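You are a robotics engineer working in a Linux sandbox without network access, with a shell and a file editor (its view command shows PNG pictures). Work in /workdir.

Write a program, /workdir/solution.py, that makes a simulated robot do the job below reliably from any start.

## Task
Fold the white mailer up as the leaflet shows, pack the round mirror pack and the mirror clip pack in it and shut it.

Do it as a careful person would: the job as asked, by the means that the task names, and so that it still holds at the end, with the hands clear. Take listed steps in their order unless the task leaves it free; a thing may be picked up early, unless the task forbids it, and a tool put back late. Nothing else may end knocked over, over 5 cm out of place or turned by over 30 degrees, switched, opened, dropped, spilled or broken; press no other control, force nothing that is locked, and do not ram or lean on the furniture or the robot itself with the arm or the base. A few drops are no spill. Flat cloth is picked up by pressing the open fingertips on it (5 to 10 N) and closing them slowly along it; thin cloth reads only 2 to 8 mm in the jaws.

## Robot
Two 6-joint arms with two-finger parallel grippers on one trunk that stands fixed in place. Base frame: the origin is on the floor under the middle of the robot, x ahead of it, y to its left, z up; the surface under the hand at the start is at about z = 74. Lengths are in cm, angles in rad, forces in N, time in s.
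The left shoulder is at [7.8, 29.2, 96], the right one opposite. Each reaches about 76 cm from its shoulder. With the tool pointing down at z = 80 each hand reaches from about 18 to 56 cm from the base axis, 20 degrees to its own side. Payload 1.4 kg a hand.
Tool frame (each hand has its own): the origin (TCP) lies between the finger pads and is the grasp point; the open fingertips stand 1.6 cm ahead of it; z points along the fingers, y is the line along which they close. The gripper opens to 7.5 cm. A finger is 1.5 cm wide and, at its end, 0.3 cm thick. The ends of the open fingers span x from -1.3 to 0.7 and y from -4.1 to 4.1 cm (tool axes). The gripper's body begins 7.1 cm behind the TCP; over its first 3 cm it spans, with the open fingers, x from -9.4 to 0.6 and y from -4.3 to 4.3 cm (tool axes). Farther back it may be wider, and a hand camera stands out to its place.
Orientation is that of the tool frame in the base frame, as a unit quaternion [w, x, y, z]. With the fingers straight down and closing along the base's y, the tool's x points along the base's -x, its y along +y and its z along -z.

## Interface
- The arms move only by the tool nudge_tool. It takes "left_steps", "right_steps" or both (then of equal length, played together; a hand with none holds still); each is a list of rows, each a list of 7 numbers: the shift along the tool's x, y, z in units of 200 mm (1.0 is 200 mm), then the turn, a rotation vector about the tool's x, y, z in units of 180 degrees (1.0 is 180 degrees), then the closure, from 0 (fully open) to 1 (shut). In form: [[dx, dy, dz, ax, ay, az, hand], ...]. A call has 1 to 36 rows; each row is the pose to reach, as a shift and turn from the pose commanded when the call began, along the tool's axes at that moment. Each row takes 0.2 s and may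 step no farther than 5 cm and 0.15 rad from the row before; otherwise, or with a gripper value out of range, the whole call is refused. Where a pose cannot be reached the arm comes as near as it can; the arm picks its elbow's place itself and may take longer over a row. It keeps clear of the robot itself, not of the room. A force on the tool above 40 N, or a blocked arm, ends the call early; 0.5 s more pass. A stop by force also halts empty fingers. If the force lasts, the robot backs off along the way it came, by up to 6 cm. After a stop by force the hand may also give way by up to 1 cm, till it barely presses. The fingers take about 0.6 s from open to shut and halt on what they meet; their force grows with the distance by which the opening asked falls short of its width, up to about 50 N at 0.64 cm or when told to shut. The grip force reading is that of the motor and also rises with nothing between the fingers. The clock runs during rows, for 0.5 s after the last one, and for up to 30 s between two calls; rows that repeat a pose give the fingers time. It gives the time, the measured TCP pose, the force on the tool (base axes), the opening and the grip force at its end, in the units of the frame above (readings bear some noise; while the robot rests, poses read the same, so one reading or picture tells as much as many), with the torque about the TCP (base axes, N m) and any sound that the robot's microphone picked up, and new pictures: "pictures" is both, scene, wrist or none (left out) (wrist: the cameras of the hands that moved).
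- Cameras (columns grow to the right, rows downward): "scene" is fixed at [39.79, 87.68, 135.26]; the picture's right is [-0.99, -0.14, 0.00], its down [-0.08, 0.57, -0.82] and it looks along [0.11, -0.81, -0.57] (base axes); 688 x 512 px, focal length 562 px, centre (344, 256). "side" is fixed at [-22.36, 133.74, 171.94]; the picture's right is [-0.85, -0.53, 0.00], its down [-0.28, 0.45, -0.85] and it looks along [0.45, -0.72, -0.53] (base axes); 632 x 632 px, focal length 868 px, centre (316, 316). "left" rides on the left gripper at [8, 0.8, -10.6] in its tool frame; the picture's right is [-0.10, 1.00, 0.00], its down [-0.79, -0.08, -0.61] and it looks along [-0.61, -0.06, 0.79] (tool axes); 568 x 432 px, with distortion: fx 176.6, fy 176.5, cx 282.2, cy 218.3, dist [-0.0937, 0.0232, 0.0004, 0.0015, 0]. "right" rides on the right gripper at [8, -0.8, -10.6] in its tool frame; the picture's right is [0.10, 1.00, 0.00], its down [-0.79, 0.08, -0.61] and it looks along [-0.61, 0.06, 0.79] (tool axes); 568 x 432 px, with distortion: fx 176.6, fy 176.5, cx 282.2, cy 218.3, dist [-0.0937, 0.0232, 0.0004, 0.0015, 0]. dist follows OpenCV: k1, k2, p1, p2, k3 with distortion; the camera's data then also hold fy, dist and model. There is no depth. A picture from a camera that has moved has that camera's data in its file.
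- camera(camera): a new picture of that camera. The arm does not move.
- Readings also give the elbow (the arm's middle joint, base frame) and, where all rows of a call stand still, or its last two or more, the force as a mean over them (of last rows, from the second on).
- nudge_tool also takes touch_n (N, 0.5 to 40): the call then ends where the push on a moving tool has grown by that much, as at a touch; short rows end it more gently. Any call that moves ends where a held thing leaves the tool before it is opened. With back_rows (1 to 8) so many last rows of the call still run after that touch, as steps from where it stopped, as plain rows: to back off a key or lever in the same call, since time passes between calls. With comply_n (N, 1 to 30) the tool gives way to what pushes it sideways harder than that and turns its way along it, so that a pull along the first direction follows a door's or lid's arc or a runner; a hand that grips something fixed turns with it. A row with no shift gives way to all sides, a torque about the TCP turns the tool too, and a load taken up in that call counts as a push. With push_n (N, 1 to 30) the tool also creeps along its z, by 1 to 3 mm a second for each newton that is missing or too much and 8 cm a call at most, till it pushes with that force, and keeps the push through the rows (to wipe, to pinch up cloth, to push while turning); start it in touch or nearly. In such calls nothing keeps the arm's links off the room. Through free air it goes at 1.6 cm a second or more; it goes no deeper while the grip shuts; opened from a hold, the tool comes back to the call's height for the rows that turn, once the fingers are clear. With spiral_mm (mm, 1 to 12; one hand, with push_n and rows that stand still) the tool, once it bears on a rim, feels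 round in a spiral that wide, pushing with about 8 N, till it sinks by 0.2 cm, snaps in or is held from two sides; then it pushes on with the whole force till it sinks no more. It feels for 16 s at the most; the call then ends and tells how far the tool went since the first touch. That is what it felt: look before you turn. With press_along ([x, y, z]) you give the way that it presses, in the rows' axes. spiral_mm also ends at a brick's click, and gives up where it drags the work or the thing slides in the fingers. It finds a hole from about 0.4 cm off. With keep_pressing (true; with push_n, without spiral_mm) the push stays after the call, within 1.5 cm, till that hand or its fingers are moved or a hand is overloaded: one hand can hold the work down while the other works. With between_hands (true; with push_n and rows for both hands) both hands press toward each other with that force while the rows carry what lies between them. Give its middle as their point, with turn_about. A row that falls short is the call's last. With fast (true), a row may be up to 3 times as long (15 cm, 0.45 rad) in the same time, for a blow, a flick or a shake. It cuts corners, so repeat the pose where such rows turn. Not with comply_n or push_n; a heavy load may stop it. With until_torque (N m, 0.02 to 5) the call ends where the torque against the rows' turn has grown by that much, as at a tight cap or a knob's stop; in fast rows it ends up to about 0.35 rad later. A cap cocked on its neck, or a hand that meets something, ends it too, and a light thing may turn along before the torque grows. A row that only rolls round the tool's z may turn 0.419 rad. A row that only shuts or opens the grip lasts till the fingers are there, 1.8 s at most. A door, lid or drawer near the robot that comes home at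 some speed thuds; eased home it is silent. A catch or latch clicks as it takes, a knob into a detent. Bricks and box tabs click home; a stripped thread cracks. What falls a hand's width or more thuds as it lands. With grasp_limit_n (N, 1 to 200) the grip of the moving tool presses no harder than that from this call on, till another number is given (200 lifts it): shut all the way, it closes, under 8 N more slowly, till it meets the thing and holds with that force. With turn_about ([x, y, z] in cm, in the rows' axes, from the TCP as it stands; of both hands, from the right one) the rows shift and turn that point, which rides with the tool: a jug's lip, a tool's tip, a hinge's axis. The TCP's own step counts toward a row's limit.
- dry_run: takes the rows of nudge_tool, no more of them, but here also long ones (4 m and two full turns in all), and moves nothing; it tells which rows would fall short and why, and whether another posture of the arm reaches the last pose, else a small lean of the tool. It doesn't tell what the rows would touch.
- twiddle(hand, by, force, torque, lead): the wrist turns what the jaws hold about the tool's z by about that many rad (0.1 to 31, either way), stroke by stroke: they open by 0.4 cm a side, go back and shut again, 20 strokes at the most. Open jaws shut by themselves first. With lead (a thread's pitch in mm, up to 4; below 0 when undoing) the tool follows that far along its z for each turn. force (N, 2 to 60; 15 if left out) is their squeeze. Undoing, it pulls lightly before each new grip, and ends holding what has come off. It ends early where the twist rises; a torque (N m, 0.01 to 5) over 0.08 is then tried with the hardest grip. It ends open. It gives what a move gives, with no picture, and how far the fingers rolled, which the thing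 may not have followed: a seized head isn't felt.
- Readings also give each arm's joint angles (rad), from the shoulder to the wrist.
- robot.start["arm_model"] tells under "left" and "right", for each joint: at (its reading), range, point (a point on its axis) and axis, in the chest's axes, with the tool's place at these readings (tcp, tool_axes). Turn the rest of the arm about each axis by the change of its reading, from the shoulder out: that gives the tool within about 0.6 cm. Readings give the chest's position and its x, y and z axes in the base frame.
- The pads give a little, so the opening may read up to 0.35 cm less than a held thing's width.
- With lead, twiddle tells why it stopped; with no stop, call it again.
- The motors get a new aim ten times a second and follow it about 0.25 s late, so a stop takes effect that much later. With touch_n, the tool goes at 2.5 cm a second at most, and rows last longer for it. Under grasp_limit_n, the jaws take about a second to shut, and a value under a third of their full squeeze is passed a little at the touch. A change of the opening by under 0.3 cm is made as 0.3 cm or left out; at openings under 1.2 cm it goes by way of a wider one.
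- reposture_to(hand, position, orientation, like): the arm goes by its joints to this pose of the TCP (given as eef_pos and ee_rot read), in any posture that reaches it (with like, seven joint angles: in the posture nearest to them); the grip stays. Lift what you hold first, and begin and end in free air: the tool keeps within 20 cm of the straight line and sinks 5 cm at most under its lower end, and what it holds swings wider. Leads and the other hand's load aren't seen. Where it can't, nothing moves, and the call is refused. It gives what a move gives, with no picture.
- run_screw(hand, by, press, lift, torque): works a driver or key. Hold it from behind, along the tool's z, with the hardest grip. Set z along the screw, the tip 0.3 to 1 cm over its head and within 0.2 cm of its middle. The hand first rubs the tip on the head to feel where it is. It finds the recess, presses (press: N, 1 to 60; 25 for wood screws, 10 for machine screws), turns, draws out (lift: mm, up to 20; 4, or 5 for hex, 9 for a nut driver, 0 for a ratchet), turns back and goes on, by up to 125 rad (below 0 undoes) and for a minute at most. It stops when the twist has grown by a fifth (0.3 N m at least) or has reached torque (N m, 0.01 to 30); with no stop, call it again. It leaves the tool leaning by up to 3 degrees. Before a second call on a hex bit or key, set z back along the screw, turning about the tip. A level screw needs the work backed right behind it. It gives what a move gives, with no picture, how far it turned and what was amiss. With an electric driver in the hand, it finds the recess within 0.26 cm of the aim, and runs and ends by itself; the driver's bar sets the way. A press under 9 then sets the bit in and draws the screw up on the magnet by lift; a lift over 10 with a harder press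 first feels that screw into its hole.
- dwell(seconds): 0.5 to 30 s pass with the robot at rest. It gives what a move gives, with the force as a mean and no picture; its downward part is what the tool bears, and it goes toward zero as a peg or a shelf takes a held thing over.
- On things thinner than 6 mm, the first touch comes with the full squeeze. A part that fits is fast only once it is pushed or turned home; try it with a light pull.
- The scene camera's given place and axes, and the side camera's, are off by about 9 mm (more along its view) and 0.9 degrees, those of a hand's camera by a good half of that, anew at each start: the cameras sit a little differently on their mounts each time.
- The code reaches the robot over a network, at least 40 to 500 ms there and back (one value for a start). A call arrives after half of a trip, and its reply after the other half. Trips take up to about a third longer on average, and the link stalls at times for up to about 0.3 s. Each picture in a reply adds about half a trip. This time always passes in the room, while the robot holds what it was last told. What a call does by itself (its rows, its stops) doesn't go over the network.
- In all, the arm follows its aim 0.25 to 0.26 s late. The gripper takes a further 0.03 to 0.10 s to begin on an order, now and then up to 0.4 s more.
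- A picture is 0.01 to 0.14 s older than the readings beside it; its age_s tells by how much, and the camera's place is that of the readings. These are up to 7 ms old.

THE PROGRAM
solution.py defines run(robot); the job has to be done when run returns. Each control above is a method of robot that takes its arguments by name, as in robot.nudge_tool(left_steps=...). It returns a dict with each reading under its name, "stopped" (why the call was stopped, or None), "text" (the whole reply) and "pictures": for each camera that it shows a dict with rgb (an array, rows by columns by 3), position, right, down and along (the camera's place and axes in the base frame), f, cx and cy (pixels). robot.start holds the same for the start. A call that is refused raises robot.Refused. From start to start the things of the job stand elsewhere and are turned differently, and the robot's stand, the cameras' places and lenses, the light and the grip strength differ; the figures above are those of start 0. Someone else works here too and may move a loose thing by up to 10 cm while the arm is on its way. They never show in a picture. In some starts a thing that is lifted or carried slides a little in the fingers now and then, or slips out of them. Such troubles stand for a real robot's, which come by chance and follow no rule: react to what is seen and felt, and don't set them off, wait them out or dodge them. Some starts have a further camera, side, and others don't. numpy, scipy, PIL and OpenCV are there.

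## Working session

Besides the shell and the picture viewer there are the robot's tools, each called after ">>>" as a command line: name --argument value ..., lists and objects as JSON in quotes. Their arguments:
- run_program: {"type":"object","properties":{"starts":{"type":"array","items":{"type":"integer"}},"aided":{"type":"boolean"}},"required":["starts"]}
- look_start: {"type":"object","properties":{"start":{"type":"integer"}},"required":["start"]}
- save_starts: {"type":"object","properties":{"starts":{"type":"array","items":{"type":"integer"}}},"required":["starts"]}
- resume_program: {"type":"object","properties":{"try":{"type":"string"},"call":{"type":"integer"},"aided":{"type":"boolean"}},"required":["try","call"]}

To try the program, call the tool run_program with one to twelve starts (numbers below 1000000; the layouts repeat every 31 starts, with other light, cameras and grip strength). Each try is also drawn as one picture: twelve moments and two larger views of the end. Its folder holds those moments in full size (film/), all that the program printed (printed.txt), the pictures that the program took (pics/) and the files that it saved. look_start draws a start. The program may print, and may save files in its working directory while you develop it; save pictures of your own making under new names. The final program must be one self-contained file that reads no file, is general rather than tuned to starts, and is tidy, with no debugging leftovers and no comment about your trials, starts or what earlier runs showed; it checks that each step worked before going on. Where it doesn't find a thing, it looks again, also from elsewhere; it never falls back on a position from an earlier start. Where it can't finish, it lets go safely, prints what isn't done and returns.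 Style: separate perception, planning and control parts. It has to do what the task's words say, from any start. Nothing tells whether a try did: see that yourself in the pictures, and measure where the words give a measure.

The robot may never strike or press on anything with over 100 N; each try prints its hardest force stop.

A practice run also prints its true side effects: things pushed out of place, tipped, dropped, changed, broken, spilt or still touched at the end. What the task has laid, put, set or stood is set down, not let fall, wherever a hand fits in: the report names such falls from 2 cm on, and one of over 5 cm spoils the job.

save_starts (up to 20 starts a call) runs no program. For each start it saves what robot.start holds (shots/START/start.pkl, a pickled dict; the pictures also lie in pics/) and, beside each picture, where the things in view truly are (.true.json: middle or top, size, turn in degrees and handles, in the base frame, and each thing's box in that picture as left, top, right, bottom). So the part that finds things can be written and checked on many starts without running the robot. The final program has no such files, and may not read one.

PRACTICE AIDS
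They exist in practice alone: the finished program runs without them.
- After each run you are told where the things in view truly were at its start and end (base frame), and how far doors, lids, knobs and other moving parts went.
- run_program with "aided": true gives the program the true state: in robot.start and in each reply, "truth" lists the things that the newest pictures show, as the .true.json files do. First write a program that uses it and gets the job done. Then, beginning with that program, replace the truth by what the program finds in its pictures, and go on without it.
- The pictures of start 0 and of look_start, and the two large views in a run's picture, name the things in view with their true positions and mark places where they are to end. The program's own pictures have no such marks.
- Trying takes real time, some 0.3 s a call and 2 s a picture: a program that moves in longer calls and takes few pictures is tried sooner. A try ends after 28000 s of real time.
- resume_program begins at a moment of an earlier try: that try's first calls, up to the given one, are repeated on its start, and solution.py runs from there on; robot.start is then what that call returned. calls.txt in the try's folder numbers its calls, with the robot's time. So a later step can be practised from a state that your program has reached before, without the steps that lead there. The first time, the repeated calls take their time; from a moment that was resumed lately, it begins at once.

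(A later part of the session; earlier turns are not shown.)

```bash
cd /workdir && cat src/1_*.py src/3_*.py
```

```text
"""Folds a mailer from its flat blank, packs the two mirror packs in it and shuts it.

Lengths are in cm, forces in N, torques in N m and angles in degrees (arm joints in rad).
The mailer's frame has its origin on the table under the middle of its floor, x toward the lid,
y to the left and z up. The parts of this file: geometry, models, perception, planning, control
and the job itself.
"""
import re
from collections import Counter, namedtuple
from copy import copy
from dataclasses import dataclass, field, replace

import cv2
import numpy as np
from scipy.ndimage import map_coordinates, maximum_filter1d
from scipy.optimize import least_squares
from scipy.spatial.transform import Rotation


class Trouble(Exception):
    """A motion was cut short or could not be made; the step may be tried again."""


class GiveUp(Exception):
    """The job cannot be finished."""


# ======================================================================================
# Geometry
# ======================================================================================

EX, EY, UP = np.eye(3)
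ZERO = np.zeros(3)
HANDS = ('left', 'right')
SIGN = {'left': 1, 'right': -1}
OTHER = {'left': 'right', 'right': 'left'}


def vec(*values):
    return np.array(values, float)


def cross(a, b):
    return np.stack([a[..., 1] * b[..., 2] - a[..., 2] * b[..., 1],
                     a[..., 2] * b[..., 0] - a[..., 0] * b[..., 2],
                     a[..., 0] * b[..., 1] - a[..., 1] * b[..., 0]], -1)


def from_rotvec(v):
    return cv2.Rodrigues(np.asarray(v, float))[0]


def to_rotvec(R):
    return Rotation.from_matrix(R).as_rotvec()


def turn(axis, degrees):
    return from_rotvec(np.radians(degrees) * axis)


def pose(R=np.eye(3), p=ZERO):
    M = np.eye(4)
    M[:3, :3], M[:3, 3] = R, p
    return M


def inverse(M):
    return pose(M[:3, :3].T, -M[:3, :3].T @ M[:3, 3])


def apply(M, points):
    return np.asarray(points, float) @ M[:3, :3].T + M[:3, 3]


def twist(x):
    """The pose given by a rotation vector and a shift."""
    return pose(from_rotvec(x[:3]), x[3:6])


def planar(x, y, heading, z=0.0):
    return pose(turn(UP, heading), (x, y, z))


def heading_of(M):
    return np.degrees(np.arctan2(M[1, 0], M[0, 0]))


def wrap(degrees, period=360):
    return (degrees + period / 2) % period - period / 2


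def placing(point, p, R):
    """The pose with orientation R that brings its own `point` to p."""
    return pose(R, np.asarray(p, float) - R @ np.asarray(point, float))


def between(A, B, share, point):
    """The pose part way from A to B; `point` moves on a straight line."""
    R = A[:3, :3] @ from_rotvec(share * to_rotvec(A[:3, :3].T @ B[:3, :3]))
    return placing(point, (1 - share) * apply(A, point) + share * apply(B, point), R)


def gap(A, B):
    """Distance (cm) and angle (rad) between two poses."""
    return np.linalg.norm(A[:3, 3] - B[:3, 3]), np.linalg.norm(to_rotvec(A[:3, :3].T @ B[:3, :3]))


# ======================================================================================
# Models: the mailer, the packs, the gripper and the arm
# ======================================================================================

TABLE = 74.0                    # height of the table; the calibration refines it
CARD = 0.3                      # thickness of the board
HALF_DEPTH = 6.65               # floor: middle to the front and back creases
HALF_WIDTH = 10.83              # floor: middle to the side creases
WALL = 6.65                     # height of a wall's panel
LID_CREASE, TUCK_CREASE, TUCK_END = 13.37, 26.32, 32.5
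WING_CREASE, WING_END = 9.72, 15.35
EAR_CREASE = 10.5
TOP_CREASE, INNER_CREASE, INNER_END = 17.53, 18.21, 24.65

Panel = namedtuple('Panel', 'parent hinge axis outline')


def lay_out_blank():
    """The panels as they lie in the flat blank. Every crease stands at 90 in the shut box."""
    def both_sides(half):
        return half + [(x, -y) for x, y in reversed(half)]

    panels = {
        'floor': (None, (0, 0), EY, both_sides([(HALF_DEPTH, HALF_WIDTH), (-HALF_DEPTH, HALF_WIDTH)])),
        'front': ('floor', (-HALF_DEPTH, 0), EY,
                  both_sides([(-HALF_DEPTH, EAR_CREASE), (-HALF_DEPTH - WALL, EAR_CREASE)])),
        'back': ('floor', (HALF_DEPTH, 0), -EY, both_sides([(LID_CREASE, EAR_CREASE), (HALF_DEPTH, EAR_CREASE)])),
        'lid': ('back', (LID_CREASE, 0), -EY, both_sides([(TUCK_CREASE, WING_CREASE), (LID_CREASE, WING_CREASE)])),
        'tuck': ('lid', (TUCK_CREASE, 0), -EY,
                 both_sides([(TUCK_END, 7), (31.8, 8.4), (30.4, 9.1), (TUCK_CREASE, 9.1)]))}
    ear = [(6.95, EAR_CREASE), (13.05, EAR_CREASE), (12.85, 14.2), (11.5, 16.65), (7.4, 16.65), (6.95, 16.3)]
    wing = [(13.75, WING_CREASE), (25.75, WING_CREASE), (23.7, WING_END), (19, WING_END), (17, 14.1),
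            (15.2, 12.6), (14.2, 11.3)]
    outer = [(-6.75, HALF_WIDTH), (6.75, HALF_WIDTH), (6.75, TOP_CREASE), (-6.75, TOP_CREASE)]
    top = [(-6.35, TOP_CREASE), (6.35, TOP_CREASE), (6.35, INNER_CREASE), (-6.35, INNER_CREASE)]
    inner = [(-6.35, INNER_CREASE), (6.35, INNER_CREASE), (6.1, INNER_END), (-6.1, INNER_END)]
    for side, s in SIGN.items():
        for name, parent, crease, outline in (
                ('front ear', 'front', EAR_CREASE, [(-x, y) for x, y in reversed(ear)]),
                ('back ear', 'back', EAR_CREASE, ear), ('wing', 'lid', WING_CREASE, wing),
                ('outer', 'floor', HALF_WIDTH, outer), ('top', f'{side} outer', TOP_CREASE, top),
                ('inner', f'{side} top', INNER_CREASE, inner)):
            panels[f'{side} {name}'] = (parent, (0, s * crease), s * EX, [(x, s * y) for x, y in outline][::s])
    return {name: Panel(parent, vec(*hinge, CARD / 2), axis, np.array(outline, float))
            for name, (parent, hinge, axis, outline) in panels.items()}


PANELS = lay_out_blank()
CREASES = [name for name in PANELS if name != 'floor']


def panel_frames(angles):
    """For each panel, the map from its place in the flat blank to its place when folded."""
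    frames = {'floor': np.eye(4)}
    for name in CREASES:
        panel = PANELS[name]
        R = turn(panel.axis, angles.get(name, 0))
        frames[name] = frames[panel.parent] @ pose(R, panel.hinge - R @ panel.hinge)
    return frames


def carried_by(name):
    """A panel and all that hang on it."""
    return [name] + [n for child in CREASES if PANELS[child].parent == name for n in carried_by(child)]


def within(name, points, margin=0.0):
    """Which points of the blank's plane lie in a panel's (convex) outline."""
    corners = PANELS[name].outline
    along = np.roll(corners, -1, 0) - corners
    outward = np.c_[along[:, 1], -along[:, 0]] / np.linalg.norm(along, axis=1)[:, None]
    return (points[..., :2] @ outward.T < (corners * outward).sum(1) + margin).all(-1)


def for_side(angles, side):
    swap = OTHER if side == 'right' else {}
    return {' '.join(swap.get(word, word) for word in name.split()): angle for name, angle in angles.items()}


@dataclass
class Mailer:
    frame: np.ndarray
    angles: dict = field(default_factory=lambda: dict.fromkeys(CREASES, 0.0))

    def __getitem__(self, crease):
        return self.angles[crease]

    def folded(self, changes):
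        return Mailer(self.frame, {**self.angles, **changes})

    def shifted(self, x, y, heading):
        return Mailer(self.frame @ planar(x, y, heading), self.angles)

    def for_side(self, side):
        """The mailer as a routine for the left side has to see it to work on this side."""
        return Mailer(self.frame, for_side(self.angles, side))


Pack = namedtuple('Pack', 'name size colour hand')
PACKS = (Pack('round mirror pack', (5.8, 5.8, 2.1), 'teal', 'left'),
         Pack('mirror clip pack', (8.4, 4.4, 2.0), 'orange', 'right'))

SPAN = 7.5                       # widest opening of the jaws
TIP = vec(-0.3, 0, 1.6)          # middle of the fingertips in the tool frame
DOWN = np.diag([-1.0, 1.0, -1.0])


def block(near, far, counts):
    """Points that fill the solid between two rectangles, each given as (x0, x1, y0, y1, z)."""
    return np.array([(x, y, c[4]) for c in np.linspace(near, far, counts[2])
                     for x in np.linspace(c[0], c[1], counts[0]) for y in np.linspace(c[2], c[3], counts[1])])


FINGER = block((-1.05, 0.45, 0, 0.3, 1.6), (-7, 0.7, 0, 2.6, -7.1), (7, 3, 18))
HOUSING = (block((-9.4, 0.8, -5.5, 5.5, -7.1), (-9.4, 0.8, -5.5, 5.5, -10.1), (4, 5, 2)),
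           block((-7.8, -1, -3.4, 3.4, -10), (-7.8, -1, -3.4, 3.4, -24), (3, 3, 6)))
CAMERA_ARM = block((-2, 10.5, -2.2, 2.2, -10), (-2, 10.5, -2.2, 2.2, -13.5), (5, 2, 2))


def fingers(opening):
    """The finger on the tool's +y side and the one on its -y side."""
    finger = FINGER + opening / 2 * EY
    return finger, finger * (1, -1, 1)


class Arm:
    """Kinematics of one arm, with its calibration and the softness of its joints."""

    JOINTS = [0, 1, 3, 4, 5, 6]
    STIFFNESS = vec(80, 80, 80, 10, 10, 10)             # N m / rad
    DRIFT = vec(-0.0008, 0.0025, 0.003, 0, 0.001, 0)    # rad, where a joint rests off its aim
    LINK_WEIGHTS = vec(1.2, 1.2, 0.8, 1.0) * 0.0981     # N m per cm of lever
    # Expected size of the errors: joint zeros, camera mount, arm base and sag under gravity.
    SPREAD = np.r_[[0.03] * 6, [0.008] * 3, [0.4] * 3, 0.002, 0.004, 0.004, [0.15] * 3, 0.002, 0.002, 0.008, 0.003]

    def __init__(self, model, chest, mount):
        self.home = np.array(model['at'])[self.JOINTS]
        self.low, self.high = np.array(model['range'])[self.JOINTS].T
        self.points = np.array(model['point'])[self.JOINTS] + chest
        axes = np.array(model['axis'])[self.JOINTS]
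        self.axes = axes / np.linalg.norm(axes, axis=1)[:, None]
        self.tool = pose(Rotation.from_matrix(np.array(model['tool_axes']).T).as_matrix(), model['tcp'] + chest)
        self.mount = mount
        self.errors = np.zeros(len(self.SPREAD))

    def chain(self, q):
        """The tool's pose as the robot reads it, and a point and the axis of each joint."""
        R, p = np.eye(3), ZERO
        points, axes = np.empty((6, 3)), np.empty((6, 3))
        for i in range(6):
            points[i], axes[i] = R @ self.points[i] + p, R @ self.axes[i]
            R = R @ from_rotvec(self.axes[i] * (q[i] - self.home[i]))
            p = points[i] - R @ self.points[i]
        return pose(R, p) @ self.tool, points, axes

    def gravity(self, q):
        M, P, A = self.chain(q)
        centres = np.array([(P[1] + P[2]) / 2, (P[2] + P[3]) / 2, P[4], apply(M, (-4.4, 0, -11))])
        return np.array([self.LINK_WEIGHTS[j - 1:] @ (cross(centres[j - 1:] - P[j], -UP) @ A[j])
                         for j in range(1, 5)])

    def true_chain(self, q, errors=None):
        """As chain, but where the tool really is."""
        errors = self.errors if errors is None else errors
        M, points, axes = self.chain(q + errors[:6] + np.r_[0, errors[18:] * self.gravity(q), 0])
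        return twist(errors[12:18]) @ M, points, axes

    def camera(self, q, errors=None):
        errors = self.errors if errors is None else errors
        return self.true_chain(q, errors)[0] @ self.mount @ twist(errors[6:12])

    def solve(self, goal, q, true=True):
        """Joint angles near q that bring the tool to a pose, and the remaining error (about cm)."""
        weights, margin = vec(1, 1, 1, 20, 20, 20), 0.04 if true else 0.0
        for _ in range(30):
            M, points, axes = self.true_chain(q) if true else self.chain(q)
            error = np.r_[goal[:3, 3] - M[:3, 3], to_rotvec(goal[:3, :3] @ M[:3, :3].T)] * weights
            if np.abs(error).max() < 0.004:
                break
            J = np.vstack([cross(axes, M[:3, 3] - points).T, axes.T]) * weights[:, None]
            step = np.linalg.solve(J.T @ J + 0.5 * np.eye(6), J.T @ error)
            blocked = ((q <= self.low + margin) & (step < 0)) | ((q >= self.high - margin) & (step > 0))
            if blocked.any():
                J[:, blocked] = 0
                step = np.linalg.solve(J.T @ J + 0.5 * np.eye(6), J.T @ error)
            step *= 0.4 / max(0.4, np.abs(step).max())
            q = np.clip(q + step, self.low + margin, self.high - margin)
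        return q, np.linalg.norm(error)

    def reaches(self, goal, q):
        """Whether the tool gets to a pose with the elbow still bent."""
        q, miss = self.solve(goal, q)
        joints = self.chain(q)[1]
        return miss < 0.05 and np.linalg.norm(joints[3] - joints[1]) < 49.5

    def friction_lag(self, q):
        """How far each joint trails its aim while it moves."""
        P = self.chain(q)[1]
        reach, forearm = np.linalg.norm((P[3] - P[1])[:2]), np.linalg.norm((P[3] - P[2])[:2])
        return vec(0.0068, 0.0075 + 0.0004 * reach, 0.002 + 0.0006 * forearm, 0.0145, 0.015, 0.013)

    def deflection(self, q, wrench):
        """How far the joints' aims must lead for the fingertips to exert a force and a torque."""
        M, points, axes = self.chain(q)
        return (cross(axes, apply(M, TIP) - points) @ wrench[:3] / 100 + axes @ wrench[3:]) / self.STIFFNESS

    def solids(self, q, opening):
        """The arm as a list of convex clouds of points; the last one is the camera's arm."""
        M, joints, _ = self.true_chain(q)
        cube = block((-4, 4, -4, 4, -4), (-4, 4, -4, 4, 4), (2, 2, 2))
        links = [np.vstack([cube + p for p in np.linspace(joints[i], joints[i + 1], 4)]) for i in (1, 2, 3)]
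        return links + [apply(M, part) for part in (*fingers(opening), *HOUSING, CAMERA_ARM)]


# ======================================================================================
# Planning
#
# Routes are lists of waypoints in the mailer's frame. They are laid out for the left hand at
# work, with the right one helping; the control part mirrors them for the other side.
# ======================================================================================

@dataclass(frozen=True)
class Waypoint:
    """Brings a point of the tool to p (then on by shift); what is None stays as it is."""
    p: np.ndarray = None
    R: np.ndarray = None
    opening: float = None
    point: np.ndarray = field(default_factory=TIP.copy)
    shift: np.ndarray = field(default_factory=ZERO.copy)
    force: np.ndarray = field(default_factory=ZERO.copy)
    torque: np.ndarray = field(default_factory=ZERO.copy)
    speed: float = 3.0          # cm a row
    rows: int = 0               # spread over at least so many rows

    def but(self, *offset, **changes):
        return replace(self, **{'p': self.p + offset, **changes} if offset else changes)

    def pushing(self, force, flex=0.08):
        """With a force, and aimed ahead by what the arm bends under it (cm/N)."""
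        return replace(self, p=self.p + flex * force, force=force)


def by(*shift, **rest):
    return Waypoint(shift=vec(*shift), **rest)


def both(waypoint):
    """A waypoint for the left hand and its like for the right one."""
    return waypoint, waypoint.but(0, -2 * waypoint.p[1], 0)
< truncated lines 357-578 >
... 85, name: angle})[name]
        R = leaning(*(np.interp(angle, EAR_STATIONS, column) for column in np.transpose(EAR_LEANS[wall])))
        spot = (9.85 if behind else -9.85, EAR_CREASE + np.interp(angle, EAR_STATIONS, (4.8, 4.8, 4.4, 3.9)))
        force = share * (0.4 + 1.4 * (angle - start) / (140 - start)) * frame[:3, 2]
        return Waypoint(touching(frame, name, spot, R) - off * frame[:3, 2], R, 0, speed=speed).pushing(force)

    first, last = at(start, 0, 1.2, 1.5), at(top / 2, 0, 0.7)
    approach = ([first.but(-7, 6.5, 6, speed=3), first.but(0, 4.5, 0)] if behind
                else [first.but(0, 0, 7, speed=3), first.but(0, 0, 4.5)])
    fold = [at(angle) for angle in np.linspace(start + 10, top, 12)]
    return approach + [first] + fold, [at(top * 0.85, 0.5), at(top * 0.68, 0), last, last.but(-2 * behind, 2, 7)]


def ear_handle(mailer, wall, angle):
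    """The jaws on an ear that is folded in, with its wall at this angle."""
    up = EX if wall == 'back' else -EX
    frame = panel_frames({**mailer.angles, wall: angle})[f'left {wall} ear']
    R = frame[:3, :3] @ tool_axes(-up - (0.5 if wall == 'back' else -0.15) * EY, -UP)
    return Waypoint(apply(frame, 11.2 * up + vec(0, EAR_CREASE + 3.8, CARD / 2)), R)


def over_side_wall(tilt, pitch=-8):
    """Jaws across the side wall; the hand leans outward by tilt and toward the lid by pitch."""
    return turn(EY, pitch) @ leaning(0, -90, tilt)


# The angle of the outer wall and the bend between it and the inner wall; the fingertip's x and its distance from the
# inner wall's crease; the tilt and pitch of the hand, its opening, and its push inward and downward.
Stage = namedtuple('Stage', 'outer bend x radius tilt pitch opening inward down')
RAISING = [Stage(*row) for row in (
    (3, 33, -1, 5.2, 50, -8, 0, 2.2, 0),
    (10, 44, -1, 5.2, 50, -8, 0, 2.5, 0),
    (30, 44, -1, 5.2, 50, -8, 0, 2.5, 0.6),
    (50, 42, -1, 5.2, 48, -8, 0, 2.2, 1.2),
    (70, 40, -1, 5.2, 46, -8, 0, 2, 1.5),
    (90, 38, -1, 5.2, 45, -8, 0, 2, 1.8))]
# Only a push close to the wall's narrow top breaks that crease in; farther out, the inner crease alone gives way.
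ROLLING = [Stage(*row) for row in (
    (65, 25, -5, 1.9, 46, 0, 5.5, 2.5, 0),
    (89, 32, -5, 1.9, 43, 4, 6, 4, 1),
    (90, 52, -5, 2, 40, 8, 6.3, 6.5, 3),
    (90, 75, -5, 2.6, 38, 10, 6.3, 5, 4.5),
    (88, 97, -5, 3.8, 31, 12, 5.2, 4, 4),
    (88, 120, -5, 4.8, 22, 12, 4.8, 3, 3.6),
    (88, 142, -5, 4.8, 17, 12, 3.7, 1.5, 2.4),
    (86, 163, -5, 4.6, 10, 12, 2.3, 1.5, 1.3))]


def bend_of(mailer):
    return mailer['left top'] + mailer['left inner']


def is_closed(mailer):
    return mailer['left outer'] > 84 and bend_of(mailer) > 168


def on_inner_wall(stage, off=0.0, speed=1.0):
    """The inner fingertip on the inner wall's outer face, or so far off it."""
    top = stage.bend * (0.25 + 0.25 * (stage.bend / 180) ** 2)
    frame = panel_frames({'left outer': stage.outer, 'left top': top, 'left inner': stage.bend - top})['left inner']
    R = over_side_wall(stage.tilt, stage.pitch)
    p = touching(frame, 'left inner', (stage.x, INNER_CREASE + stage.radius), R, fingers(0)[1]) - off * frame[:3, 2]
    waypoint = Waypoint(p, R, stage.opening, fingertip(-1, stage.opening), speed=speed)
    return waypoint.pushing(-stage.inward * EY - stage.down * UP)


def at_rest(stage, outer, bend):
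    return stage._replace(outer=outer, bend=bend, inward=0, down=0)


def side_wall_raise(mailer):
    """Shut fingers slide under the inner wall's edge and stand the side wall up. Gives the way up and the way back."""
    outer, bend = mailer['left outer'], bend_of(mailer)
    first = on_inner_wall(at_rest(RAISING[0], outer, bend))
    low = first.but(0, 0.3, max(0.0, 0.3 - first.p[2]))
    approach = [low.but(0, 4, 5, speed=3), low.but(0, 2.5, 1), low.but(0, 1.8, 0, speed=0.4),
                low.but(force=-2 * EY - 0.5 * UP, speed=0.15)]
    up = [on_inner_wall(stage, speed=0.5 if stage.outer < 15 else 1) for stage in RAISING
          if stage.outer + stage.bend > outer + bend + 8]
    back = [on_inner_wall(at_rest(RAISING[0], angle, 20), speed=1.5) for angle in (85, 65, 45)]
    return approach + up, back + [back[-1].but(0, 4, 2)]


def side_wall_roll(mailer):
    """The inner finger rolls the inner wall over, while the outer one keeps the outer wall upright.

    Gives the approach and the roll, both from the stage at which the wall stands."""
    outer, bend = mailer['left outer'], bend_of(mailer)
    if outer > 78:
        return [Waypoint(vec(-5, 9, 11), over_side_wall(2, 12), 7)], [Waypoint(vec(-5, 9, 5), speed=1)]
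    ahead = [stage for stage in ROLLING if stage.outer > outer + 2 and stage.outer + stage.bend > min(outer + bend, 140) + 8]
    first = on_inner_wall(at_rest(ahead[0], outer, bend)._replace(opening=4 if outer + bend < 100 else 7.4), 1.5)
    return [first.but(0, 4, 4, speed=3), first], [on_inner_wall(stage, speed=0.5) for stage in ahead]


def side_wall_seat(force=24):
    """Astride the wall's front end, the hand leans back so that the far edge of its body comes down on the wall's top.

    Gives the approach, the pinch and the press, which begins with the jaws still shut."""
    start = Waypoint(vec(-5.2, 10.5, 2), over_side_wall(2, 12), 3.4, speed=0.7)
    home = start.but(0, 0, -1, opening=0, force=-force * UP, torque=0.07 * force * EY)
    return ([start.but(0, -0.4, 1), start.but(0, -0.4, 0)],
            [start.but(opening=1.1, rows=8), start.but(opening=0, rows=3)],
            [start.but(opening=0, rows=4), home.but(rows=14), home.but(rows=3), home.but(opening=1.4, rows=5),
             start.but(0, 0, -0.7, speed=1), start.but(2, -0.3, 7.5, speed=1.5)])


def inner_wall_handle(outer, slope, out=0.0):
    """The jaws on the inner wall, which stands at `slope` to the table."""
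    frame = panel_frames({'left outer': outer, 'left top': (slope - outer) / 4,
                          'left inner': (slope - outer) * 3 / 4})['left inner']
    R = over_side_wall(90 - slope)
    return Waypoint(apply(frame, (-0.5, INNER_END - 2.3, CARD / 2)) - out * R[:, 2], R, speed=1)


# ---- The packs ---------------------------------------------------------------------------

GRASP_POINT = vec(-0.6, 0, 0.9)
PACK_SEATS = {'round mirror pack': (0.8, 4.3), 'mirror clip pack': (0.8, -3.7)}


def is_packed(pack, frame, mailer):
    """Whether a pack lies on the tray's floor, clear of the wings' way and of the strip behind the front wall."""
    x, y, _ = apply(inverse(mailer.frame) @ frame, pack_corners(pack)).T
    return x.min() > -2.9 and x.max() < HALF_DEPTH and np.abs(y).max() < 9.1


def work_area(frames):
    """Map over GRID of what the mailer sweeps between these frames, and the hands beside it."""
    swept = [footprint(between(a, b, u, ZERO), GRID, 6.5) for a, b in zip(frames, frames[1:]) for u in np.linspace(0, 1, 5)]
    beside = (GRID_X > 30) & (np.abs(GRID_Y) < 42)
    return np.any(swept, axis=0) | beside | ((GRID_X > 43) & (GRID_Y > 0) & (GRID_Y < 50))


def cell_of(p):
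    return tuple(np.clip(np.round((p[:2] - GRID[0, 0]) / CELL).astype(int), 0, np.array(GRID_X.shape) - 1))


def parking_spot(ground, taken, here, shoulder):
    """The handiest free spot that a pack can be carried to in a straight line, or None."""
    ground = ground | (np.linalg.norm(GRID - here[:2], axis=-1) < 7.5) & ground.any(1)[:, None]
    ground = cv2.morphologyEx(ground.astype(np.uint8), cv2.MORPH_CLOSE, np.ones((4, 4), np.uint8))
    room = CELL * cv2.distanceTransform(ground, cv2.DIST_L2, 5)
    reach = np.linalg.norm(GRID - shoulder[:2], axis=-1)
    cost = np.linalg.norm(GRID - here[:2], axis=-1) + np.maximum(reach - 32, 0) - 2 * np.minimum(room, 9)
    usable = (room > 5) & ~taken & (reach > 20) & (reach < 42) & (GRID_X > 25)
    for spot in GRID[usable][np.argsort(cost[usable])]:
        if all(room[cell_of(p)] > 3 for p in np.linspace(here[:2], spot, 12)):
            return spot
    return None


def grasp_axes(pack, frame, shoulder):
    """Tool orientations with the jaws across a pack's width: upright ones first, then leaning outward."""
    period = 90 if pack.size[0] - pack.size[1] < 0.5 else 180
    outward = np.degrees(np.arctan2(*(frame[:2, 3] - shoulder[:2])[::-1]))
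    handy = outward - 30
    yaws = sorted(handy + wrap(heading_of(frame) - handy, period) + vec(-1, 0, 1) * period, key=lambda a: abs(a - handy))
    return [(yaw, leaning(yaw, outward, tilt)) for tilt in (0, 8, 16, 24, 32) for yaw in yaws if abs(yaw - outward) < 112]


def hovering(p, R):
    return Waypoint(p + 7.5 * UP, R, SPAN, GRASP_POINT)


def reaching_for(p, R):
    """Open jaws come down round a pack that lies at p."""
    grasp = Waypoint(p + 1.1 * UP, R, SPAN, GRASP_POINT)
    return [grasp.but(0, 0, 2, speed=1.5), grasp.but(speed=0.6)]


def setting_down(p, R):
    seat = Waypoint(p + 1.1 * UP, R, point=GRASP_POINT)
    return [seat.but(0, 0, 1.5, speed=1.5), seat.but(speed=0.4, force=-2 * UP)]


# ---- The tuck flap and the wings -----------------------------------------------------------

def lid_frames(rise, tuck=0.0):
    """The frames with the lid `rise` above shut."""
    return panel_frames({'back': 91, 'lid': 89 - rise, 'tuck': tuck})


def rise_of(mailer):
    return 180 - mailer['back'] - mailer['lid']


def tuck_handle(rise, tuck, out=0.0):
    frame = lid_frames(rise, tuck)['tuck']
    R = frame[:3, :3] @ tool_axes(vec(-sin(18), -cos(18), 0), -UP)
    return Waypoint(apply(frame, (TUCK_CREASE + 3.8, 6, CARD / 2)) - out * R[:, 2], R)


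def tuck_loaded(rise, tuck, share=1.0):
    """The handle with the wrench that bends the tuck's crease and leaves the lid's alone."""
    moment = share * np.interp(tuck, (0, 15, 120), (0.04, 0.18, 0.42))
    lid, handle = lid_frames(rise)['lid'], tuck_handle(rise, tuck)
    force = -moment / 0.13 * lid[:3, 2]
    lever = handle.p - apply(lid, (TUCK_CREASE, 0, CARD / 2))
    return handle.but(force=force, torque=(-moment - cross(lever, force)[1] / 100) * EY, speed=1.3)


def tuck_crease(mailer, top):
    """The jaws take the tuck flap from the side. Gives the approach, the fold and the way back."""
    rise, start = rise_of(mailer), mailer['tuck']
    near = tuck_handle(rise, start, 7)
    approach = [Waypoint(near.p - 7 * EX, pointing(-60, 35), 6), near, tuck_handle(rise, start).but(speed=1.2)]
    fold = [tuck_loaded(*state) for state in ((99, 20), (99, 45), (103, 70), (109, top)) if state[1] > start]
    return approach, fold, [tuck_loaded(106, top - 17, 0.4), tuck_loaded(104, 0.6 * top, 0)]


def wing_grip(lid, wing, out=0.0):
    frame = panel_frames({'back': 89, 'lid': lid, 'left wing': wing})['left wing']
    R = frame[:3, :3] @ tool_axes(vec(-sin(25), -cos(25), 0), -UP)
    return Waypoint(apply(frame, (20.3, 11.6, CARD / 2)) - out * R[:, 2], R)


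def wing_crease(mailer):
    """The jaws take the wing and turn it forward. Gives the approach, the fold and the way back."""
    lid, start = 91 - rise_of(mailer), mailer['left wing']
    p = wing_grip(lid, start).p
    R = turn(EY, np.clip(1 - lid, -10, 10)) @ pointing(-76 + 0.7 * start, 25)
    approach = [Waypoint(p - 8 * R[:, 2] + vec(-5, 0, 3), pointing(-60, 40), 5.25), Waypoint(p - 7 * R[:, 2], R),
                Waypoint(p, speed=1.2), wing_grip(-10, max(22, start)).but(opening=1.9, speed=1)]
    fold = [wing_grip(-3, a).but(torque=0.001 * a * UP, speed=1.5) for a in np.linspace(max(35, start), 102, 5)]
    return approach, fold, [wing_grip(-3, a).but(speed=2) for a in (90, 75, 60)]


def wing_flatten(mailer, top):
    """The front finger sweeps the wing on and pinches it against the lid. Gives the fold and the way back."""
    lid, start = 91 - rise_of(mailer), mailer['left wing']
    R = turn(EY, np.clip(1 - lid, -10, 10)) @ pointing(-78, 21)

    def at(angle, share=1.0, out=0.0):
        frame = panel_frames({'back': 89, 'lid': lid, 'left wing': angle})['left wing']
        opening = np.interp(angle, (0, 60, 100, 130, 180), (3, 5.8, 5.6, 3.9, 0.6))
        p = apply(frame, (20.3, WING_CREASE + 4.2, -np.interp(angle, (0, 60, 110), (0.5, 0.3, 0)))) + out * EY
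        force = -share * np.interp(angle, (50, 70, 110, 140, 170), (0.3, 1.2, 2.2, 1.5, 0)) * EY
        return Waypoint(p, R, opening, fingertip(-R[0, 1], opening), speed=1).pushing(force)

    fold = [at(start, 0, 7).but(speed=3), at(start, 0, 1.2), at(start + 10)]
    fold += [at(a) for a in (80, 95, 115, 135, 155, top) if a > start + 10]
    return fold, [at(a, 0) for a in (150, 130, 110, 95)] + [at(90, 0, 7)]


# ---- Shutting the lid: the mailer stands sideways, its lid toward the left hand ----------------

def from_behind(dip):
    return turn(UP, 180) @ pointing(0, dip)


def sideways(frame):
    return bool(heading_of(frame) > 50)


def over_the_top():
    """The left hand's way from the front wall to behind the upright lid."""
    R = pointing(-120, 65)
    return [Waypoint(vec(-8, 6, 18), R, 0), Waypoint(vec(-6, 11, 27), R), Waypoint(vec(16, 11, 27), R, 0)]


def lid_push(start, rise, share=1.0):
    R = turn(UP, 15) @ from_behind(np.interp(rise, (0, 110), (72, 16)))
    frame = lid_frames(rise)['lid']
    force = share * np.interp(rise, (0, start - 15, start), (3.5, 1.3, 0)) * frame[:3, 2]
    return Waypoint(touching(frame, 'lid', (23, 0), R), R, 0, speed=1.2).pushing(force)


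def wall_stop(wall, spot):
    """Open jaws against the outside of the front or the back wall, so that the box cannot slide."""
    R = pointing(0, 38) if wall == 'front' else from_behind(36)
    return Waypoint(touching(panel_frames({wall: 90})[wall], wall, (spot, 0), R, np.vstack(fingers(SPAN))),
                    R, SPAN, speed=1)


def lid_corner(rise, tuck, lean=22, dip=None):
    """One finger on the tuck flap and one on the lid; with dip, the one on the lid alone."""
    frames = lid_frames(rise, tuck)
    on_tuck = apply(frames['tuck'], (TUCK_CREASE + np.interp(rise, (14, 28), (2.5, 4)), 0, 0))
    on_lid = apply(frames['lid'], (TUCK_CREASE - 4, 0, 0))
    span, both = on_lid - on_tuck, dip is None
    if both:
        dip = min(90 - np.degrees(np.arctan2(span[2], span[0])), np.interp(rise, (36, 60), (90, 70)))
    R = turn(EY, dip - 90) @ turn(UP, -90) @ turn(EY, -lean) @ DOWN
    opening = min(np.linalg.norm(span), SPAN) if both else SPAN
    force = frames['lid'][:3, 2] * np.interp(rise, (0, 35, 55), (4, 1.5, 0))
    force = force + both * 0.06 * max(tuck - 50, 0) * frames['tuck'][:3, 2]
    finger = fingertip(-R[0, 1] if both else R[0, 1], opening, 0.45)
    return Waypoint(on_tuck if both else on_lid, R, opening, finger, speed=0.8).pushing(force, 0.06)


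def tuck_way(mailer, top):
    """Lower the lid, bend the tuck flap in until it meets the wings, and keep it so while it passes the rim."""
    above = [(min(rise, max(36, rise_of(mailer))), max(tuck, mailer['tuck']))
             for rise, tuck in ((54, 58), (44, 62), (37, 72), (36, 86), (36, 100), (36, 113))]
    return [lid_corner(*state) for state in above + [(36, top), (29, top), (22, top - 4), (15, 108)]]
```

```bash
cd /workdir && sed -n 36,265p src/3_planning.py
```

```text
    """A waypoint for the left hand and its like for the right one."""
    return waypoint, waypoint.but(0, -2 * waypoint.p[1], 0)


def leaning(yaw=0, toward=0, tilt=0):
    """Fingers down and turned by yaw, then swung by tilt toward a bearing."""
    return turn(turn(UP, toward) @ EY, -tilt) @ turn(UP, yaw) @ DOWN


def pointing(bearing, dip):
    """Fingers toward a bearing and below the horizontal by dip, the camera under them."""
    return turn(UP, bearing) @ turn(EY, dip - 90) @ DOWN


def tool_axes(fingers_along, jaws_along):
    z = fingers_along / np.linalg.norm(fingers_along)
    y = jaws_along - z * (jaws_along @ z)
    y = y / np.linalg.norm(y)
    return np.c_[cross(y, z), y, z]


def sin(degrees):
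    return np.sin(np.radians(degrees))


def cos(degrees):
    return np.cos(np.radians(degrees))


def fingertip(side, opening, x=TIP[0]):
    """The end of the finger on the tool's +y (side > 0) or -y side."""
    return vec(x, np.sign(side) * opening / 2, TIP[2])


def touching(frame, name, spot, R, shape=np.vstack(fingers(0)), inside=False):
    """Where the fingertips are when the fingers' shape just touches a panel's outer (or inner) face."""
    p = apply(frame, (*spot, 0))
    points = apply(inverse(frame) @ placing(TIP, p, R), shape)
    heights = np.r_[0, points[within(name, points, 0.05), 2]]
    return p + frame[:3, 2] * (CARD - heights.min() if inside else -heights.max())


def pressing(spot, R, force, height):
    """Shut fingers come down on the card and hold it against the table."""
    p = vec(*spot, 0)
    return [Waypoint(p + height * UP, R, 0), Waypoint(p + 1.2 * UP, speed=1.3), Waypoint(p, speed=0.4),
            Waypoint(force=-force * UP, speed=1)]


def letting_up(height):
    return [Waypoint(speed=1), by(0, 0, height)]


# ---- Where the hands wait and look from, and where the mailer has to stand ---------------------

STANDBY = Waypoint(vec(-6, 20, 17), pointing(0, 75), 0)
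ASIDE = Waypoint(vec(33, 40, 16), pointing(0, 66), 0)     # in the robot's frame
OVERVIEW = Waypoint(vec(30, 14, 23), pointing(0, 88), 0)
SEARCH_TOUR = [ASIDE] + [Waypoint(vec(*p), pointing(bearing, dip), 0) for p, bearing, dip in (
    ((34, 18, 18), -20, 70), ((34, 48, 14), 40, 70), ((46, 34, 16), 0, 60), ((24, 45, 16), 70, 90))]
CALIBRATION_TOUR = [Waypoint(vec(*p), leaning(*lean), 0) for p, lean in (
    ((0, 8, 13), (0, 0, 0)), ((0, 8, 12), (-70, -60, 15)), ((3, 0, 7), (-45, -45, 30)), ((-4, 2, 7), (30, -60, 15)),
    ((5, 14, 7), (50, 0, 20)), ((-2, 16, 7), (-30, 0, 0)), ((-6, 12, 9), (-90, -90, 25)), ((8, 6, 9), (0, -20, 25)))]


class Station(namedtuple('Station', 'x y heading slack')):
    def frame(self, table):
        return planar(self.x, self.y, self.heading, table)

    def holds(self, mailer):
        offset = (*(mailer.frame[:2, 3] - self[:2]), wrap(heading_of(mailer.frame) - self.heading))
        return (np.abs(offset) <= self.slack).all()


def front_overhangs(edge):
    """With a far table edge the front wall is taken from below instead of being levered up."""
    return edge > 28.5


def plan_stations(edge):
    """A place within the arms' reach for each kind of work, given the x of the table's near edge."""
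    far = max(0, edge - 29)
    front = edge + 9.5 if front_overhangs(edge) else max(40.5, edge + 16)
    return {'back': Station(np.interp(edge, (26, 29, 32), (34.3, 35, 37)), 6.5 + 0.67 * far, 2.7 * far, (1.6, 1.5, 4)),
            'front': Station(front, 1 + 1.2 * max(0, front - 40.5), 0, (1.2, 1.7, 4)),
            'sweep': Station(front, 1 + 1.2 * max(0, front - 40.5), 0, (2.5, 3, 7)),
            'tray': Station(39.8, 0, 0, (1.7, 2.5, 5)),
            'lid flaps': Station(40.5, 0, 0, (2.5, 3, 6)),
            'tuck': Station(42, -2, 20, (2.5, 2.5, 4)),
            'shut': Station(np.clip(edge + 10, 38, 41), -3, 90, (2, 2.5, 5)),
            'half shut': Station(np.clip(edge + 10, 38, 41), -3, 90, (6, 8, 20))}


def drag_grips(mailer, goal):
    """Ways to press on the two outer walls, far apart for leverage; the most upright first."""
    level = turn(UP, -heading_of(mailer.frame))
    x = -2 if mailer['back'] > 20 else np.clip(34 - min(mailer.frame[0, 3], goal[0, 3]), -2, 5)
    return [{role: Waypoint(vec(x, 14.5 * s, 0), level @ leaning(yaw * s, yaw * s, tilt)) for role, s in SIGN.items()}
            for yaw, tilt in ((-88, 5), (-80, 15), (-70, 25), (-60, 35))]


# ---- Lifting a flap that lies flat -----------------------------------------------------

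Flap = namedtuple('Flap', 'hinge outward length lean lift room rest')
WING_FLAP = Flap(vec(20.5, WING_CREASE, 0), EY, WING_END - WING_CREASE, 30, 45, 0.6, 3)
FRONT_FLAP = Flap(vec(-HALF_DEPTH, 4, 0), -EX, WALL, 20, 36, 0.85, 10)
INNER_FLAP = Flap(vec(0, INNER_CREASE, 0), EY, INNER_END - INNER_CREASE, 16, 37, 0.7, 5)


def astride(outward, lean, tip_over=1.5):
    """Jaws across a flap, the hand leaning along its crease and a little over its hinge."""
    along, jaws = (EX, EY) if abs(outward[1]) > 0.5 else (-EY, EX)
    return turn(cross(UP, outward), tip_over) @ tool_axes(along * sin(lean) - UP * cos(lean), jaws)


def flap_pivot(flap, R, point, p, force):
    """The hand tips over about the finger that stands on the hinge, so the other one lifts the edge."""
    angles = [3, *np.linspace(0, flap.lift, int(flap.lift / 6) + 2)[1:]]
    return [Waypoint(p, turn(cross(flap.outward, UP), a) @ R, point=point, force=force, speed=0.25 if a < 4 else 1.3)
            for a in angles]


# ---- The back wall, by the lid's wing as a handle ----------------------------------------

def wing_handle(back, lid, wing, swivel, out=0.0, above=0.0):
    frame = panel_frames({'back': back, 'lid': lid, 'left wing': wing})['left wing']
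    R = frame[:3, :3] @ tool_axes(vec(sin(swivel), -cos(swivel), 0), -UP)
    return Waypoint(apply(frame, (19.2, 12, CARD / 2 + above)) - out * R[:, 2], R)


def wing_scoop():
    """The lower finger slides under the lifted wing."""
    handle = wing_handle(0, 0, 30, wing_swivel(0), above=1.2)
    lower = fingertip(-handle.R[2, 1], 3.8)
    return [Waypoint(vec(18, 19, 7), handle.R, 3.75, lower), Waypoint(vec(19.5, 17, 3), point=lower),
            Waypoint(vec(19.5, 16.5, 0.7), point=lower, speed=1), Waypoint(vec(19.5, 13.6, 0.7), point=lower, speed=0.7),
            handle.but(speed=0.7)]


def wing_loaded(back, lid, wing, swivel, wall_moment, lid_moment):
    """The handle with the wrench that bends the wall's and the lid's creases by these moments."""
    push = (wall_moment - lid_moment) / (WALL / 100)
    torque = (push * 0.058 * cos(lid) - lid_moment) * EY
    return wing_handle(back, lid, wing, swivel).pushing(push * vec(-sin(back), 0, cos(back)), 0.06).but(
        torque=torque, speed=1)


def wing_swivel(back):
    return np.interp(back, (0, 100), (14, -28))


def wing_approach(mailer):
    """The open jaws come round a wing that stands clear of the table."""
    state = mailer['back'], mailer['lid'], mailer['left wing'], wing_swivel(mailer['back'])
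    return [wing_handle(*state, out=7).but(0, 0, 3, opening=5), wing_handle(*state, out=7), wing_handle(*state).but(speed=1)]


def back_wall_overfold(start, top):
    """Up with the lid straight, then on beyond upright with the lid bent back."""
    up = [wing_loaded(a, 3, np.interp(a, (40, 100), (30, 10)), wing_swivel(a), 0.1 + a / 300, 0.05 + a / 600)
          for a in (15, 30, 45, 60, 75, 90, 102) if a > start]
    return up + [wing_loaded(a, 105 - a, 6, -28, 0.1 + a / 350, (105 - a) / 220) for a in (115, 128, top)]


def back_wall_return():
    return [wing_loaded(*state, 0) for state in ((140, -38, 6, -28, 0.3), (120, -32, 8, -28, 0.15),
                                                 (100, -25, 10, -25, 0), (88, -22, 10, -22, 0))]


def wing_release():
    away = wing_handle(88, -22, 10, -22, out=7)
    return away.but(R=turn(UP, 13) @ away.R, speed=1.5)


# ---- The front wall ----------------------------------------------------------------------

LIFTED = 7      # from this angle on, a fingertip fits between the table and the wall's edge


def front_edge(start, angle, share=1.0, depth=1.1, out=0.0, speed=1.0):
    """The outer finger behind the front wall's free edge, which lies `depth` up the finger."""
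    tip_over, opening, push, pull = (np.interp(angle, (10, 45, 65, 85, 105, 125, 145), row) for row in (
        (22, 22, 20, 15, 10, 5, 5), (7.5, 7.5, 6, 4.9, 4.9, 4.9, 4.9), (3, 4, 5.5, 6.5, 7.5, 8, 9), (3, 2, 2, 4, 4, 2, 0)))
    up, normal = vec(-cos(angle), 0, sin(angle)), vec(sin(angle), 0, cos(angle))
    slope = max(angle, 90 - tip_over)
    p = vec(-HALF_DEPTH - out, 2.5, CARD / 2) + WALL * up - CARD / 2 * normal - depth * vec(-cos(slope), 0, sin(slope))
    force = share * (push * np.clip((angle - start) / 15, 0, 1) * normal - pull * up)
    waypoint = Waypoint(p, astride(-EX, 33, tip_over), opening, fingertip(-1, opening, 0.3), speed=speed)
    waypoint = waypoint.pushing(force, 0.06)
    return waypoint.but(0, 0, max(0.0, 0.3 - waypoint.p[2])) if angle > 90 or start >= LIFTED else waypoint


def front_wall_sweep(start, top):
    """The way in under the edge, the overfold and the way back."""
    approach = [front_edge(start, start, 0, -5, 1.2, 3), front_edge(start, start, 0, -2, 1.2, 2),
                front_edge(start, start, 0, 0, 0.9, 1), front_edge(start, start, 0, 1.1, 0.6, 0.25)]
    fold = [front_edge(start, start).but(rows=6), front_edge(start, start + 4, speed=0.2)]
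    fold += [front_edge(start, a, speed=0.6 if a < 40 else 1) for a in np.linspace(start + 15, top, 6)]
    back = [front_edge(start, top * part, share) for part, share in ((0.88, 0.5), (0.74, 0.1), (0.6, 0), (0.48, 0))]
    return approach, fold, back


def front_wall_ease(angle):
    """Shut fingers push the front wall back out from inside."""
    R = astride(-EX, 25, 0)
    p = touching(panel_frames({'front': angle})['front'], 'front', (-11.8, 6), R, inside=True)
    start = Waypoint(p + 3.5 * EX, R, 0)
    return [start.but(0, 0, 6), start.but(speed=1.5), Waypoint(p, speed=0.8), start.but(speed=1), start.but(0, 0, 6)]


# ---- Ears and side walls -----------------------------------------------------------------

EAR_STATIONS = (-45, 0, 60, 135)
EAR_LEANS = {'front': ((55, 0, 15), (58, -15, 16), (60, -70, 15), (55, -100, 12)),
             'back': ((40, -80, 40), (60, -90, 35), (65, -90, 28), (60, -45, 22))}


def ear_fold(mailer, wall, top):
    """Shut fingers sweep an ear in, well beyond square. Gives the fold and the way back."""
    name, behind = f'left {wall} ear', wall == 'back'
    start = mailer[name]

    def at(angle, share=1.0, off=0.0, speed=1.2):
        frame = panel_frames({'front': 86, 'back': 85, name: angle})[name]
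        R = leaning(*(np.interp(angle, EAR_STATIONS, column) for column in np.transpose(EAR_LEANS[wall])))
        spot = (9.85 if behind else -9.85, EAR_CREASE + np.interp(angle, EAR_STATIONS, (4.8, 4.8, 4.4, 3.9)))
        force = share * (0.4 + 1.4 * (angle - start) / (140 - start)) * frame[:3, 2]
        return Waypoint(touching(frame, name, spot, R) - off * frame[:3, 2], R, 0, speed=speed).pushing(force)

    first, last = at(start, 0, 1.2, 1.5), at(top / 2, 0, 0.7)
```

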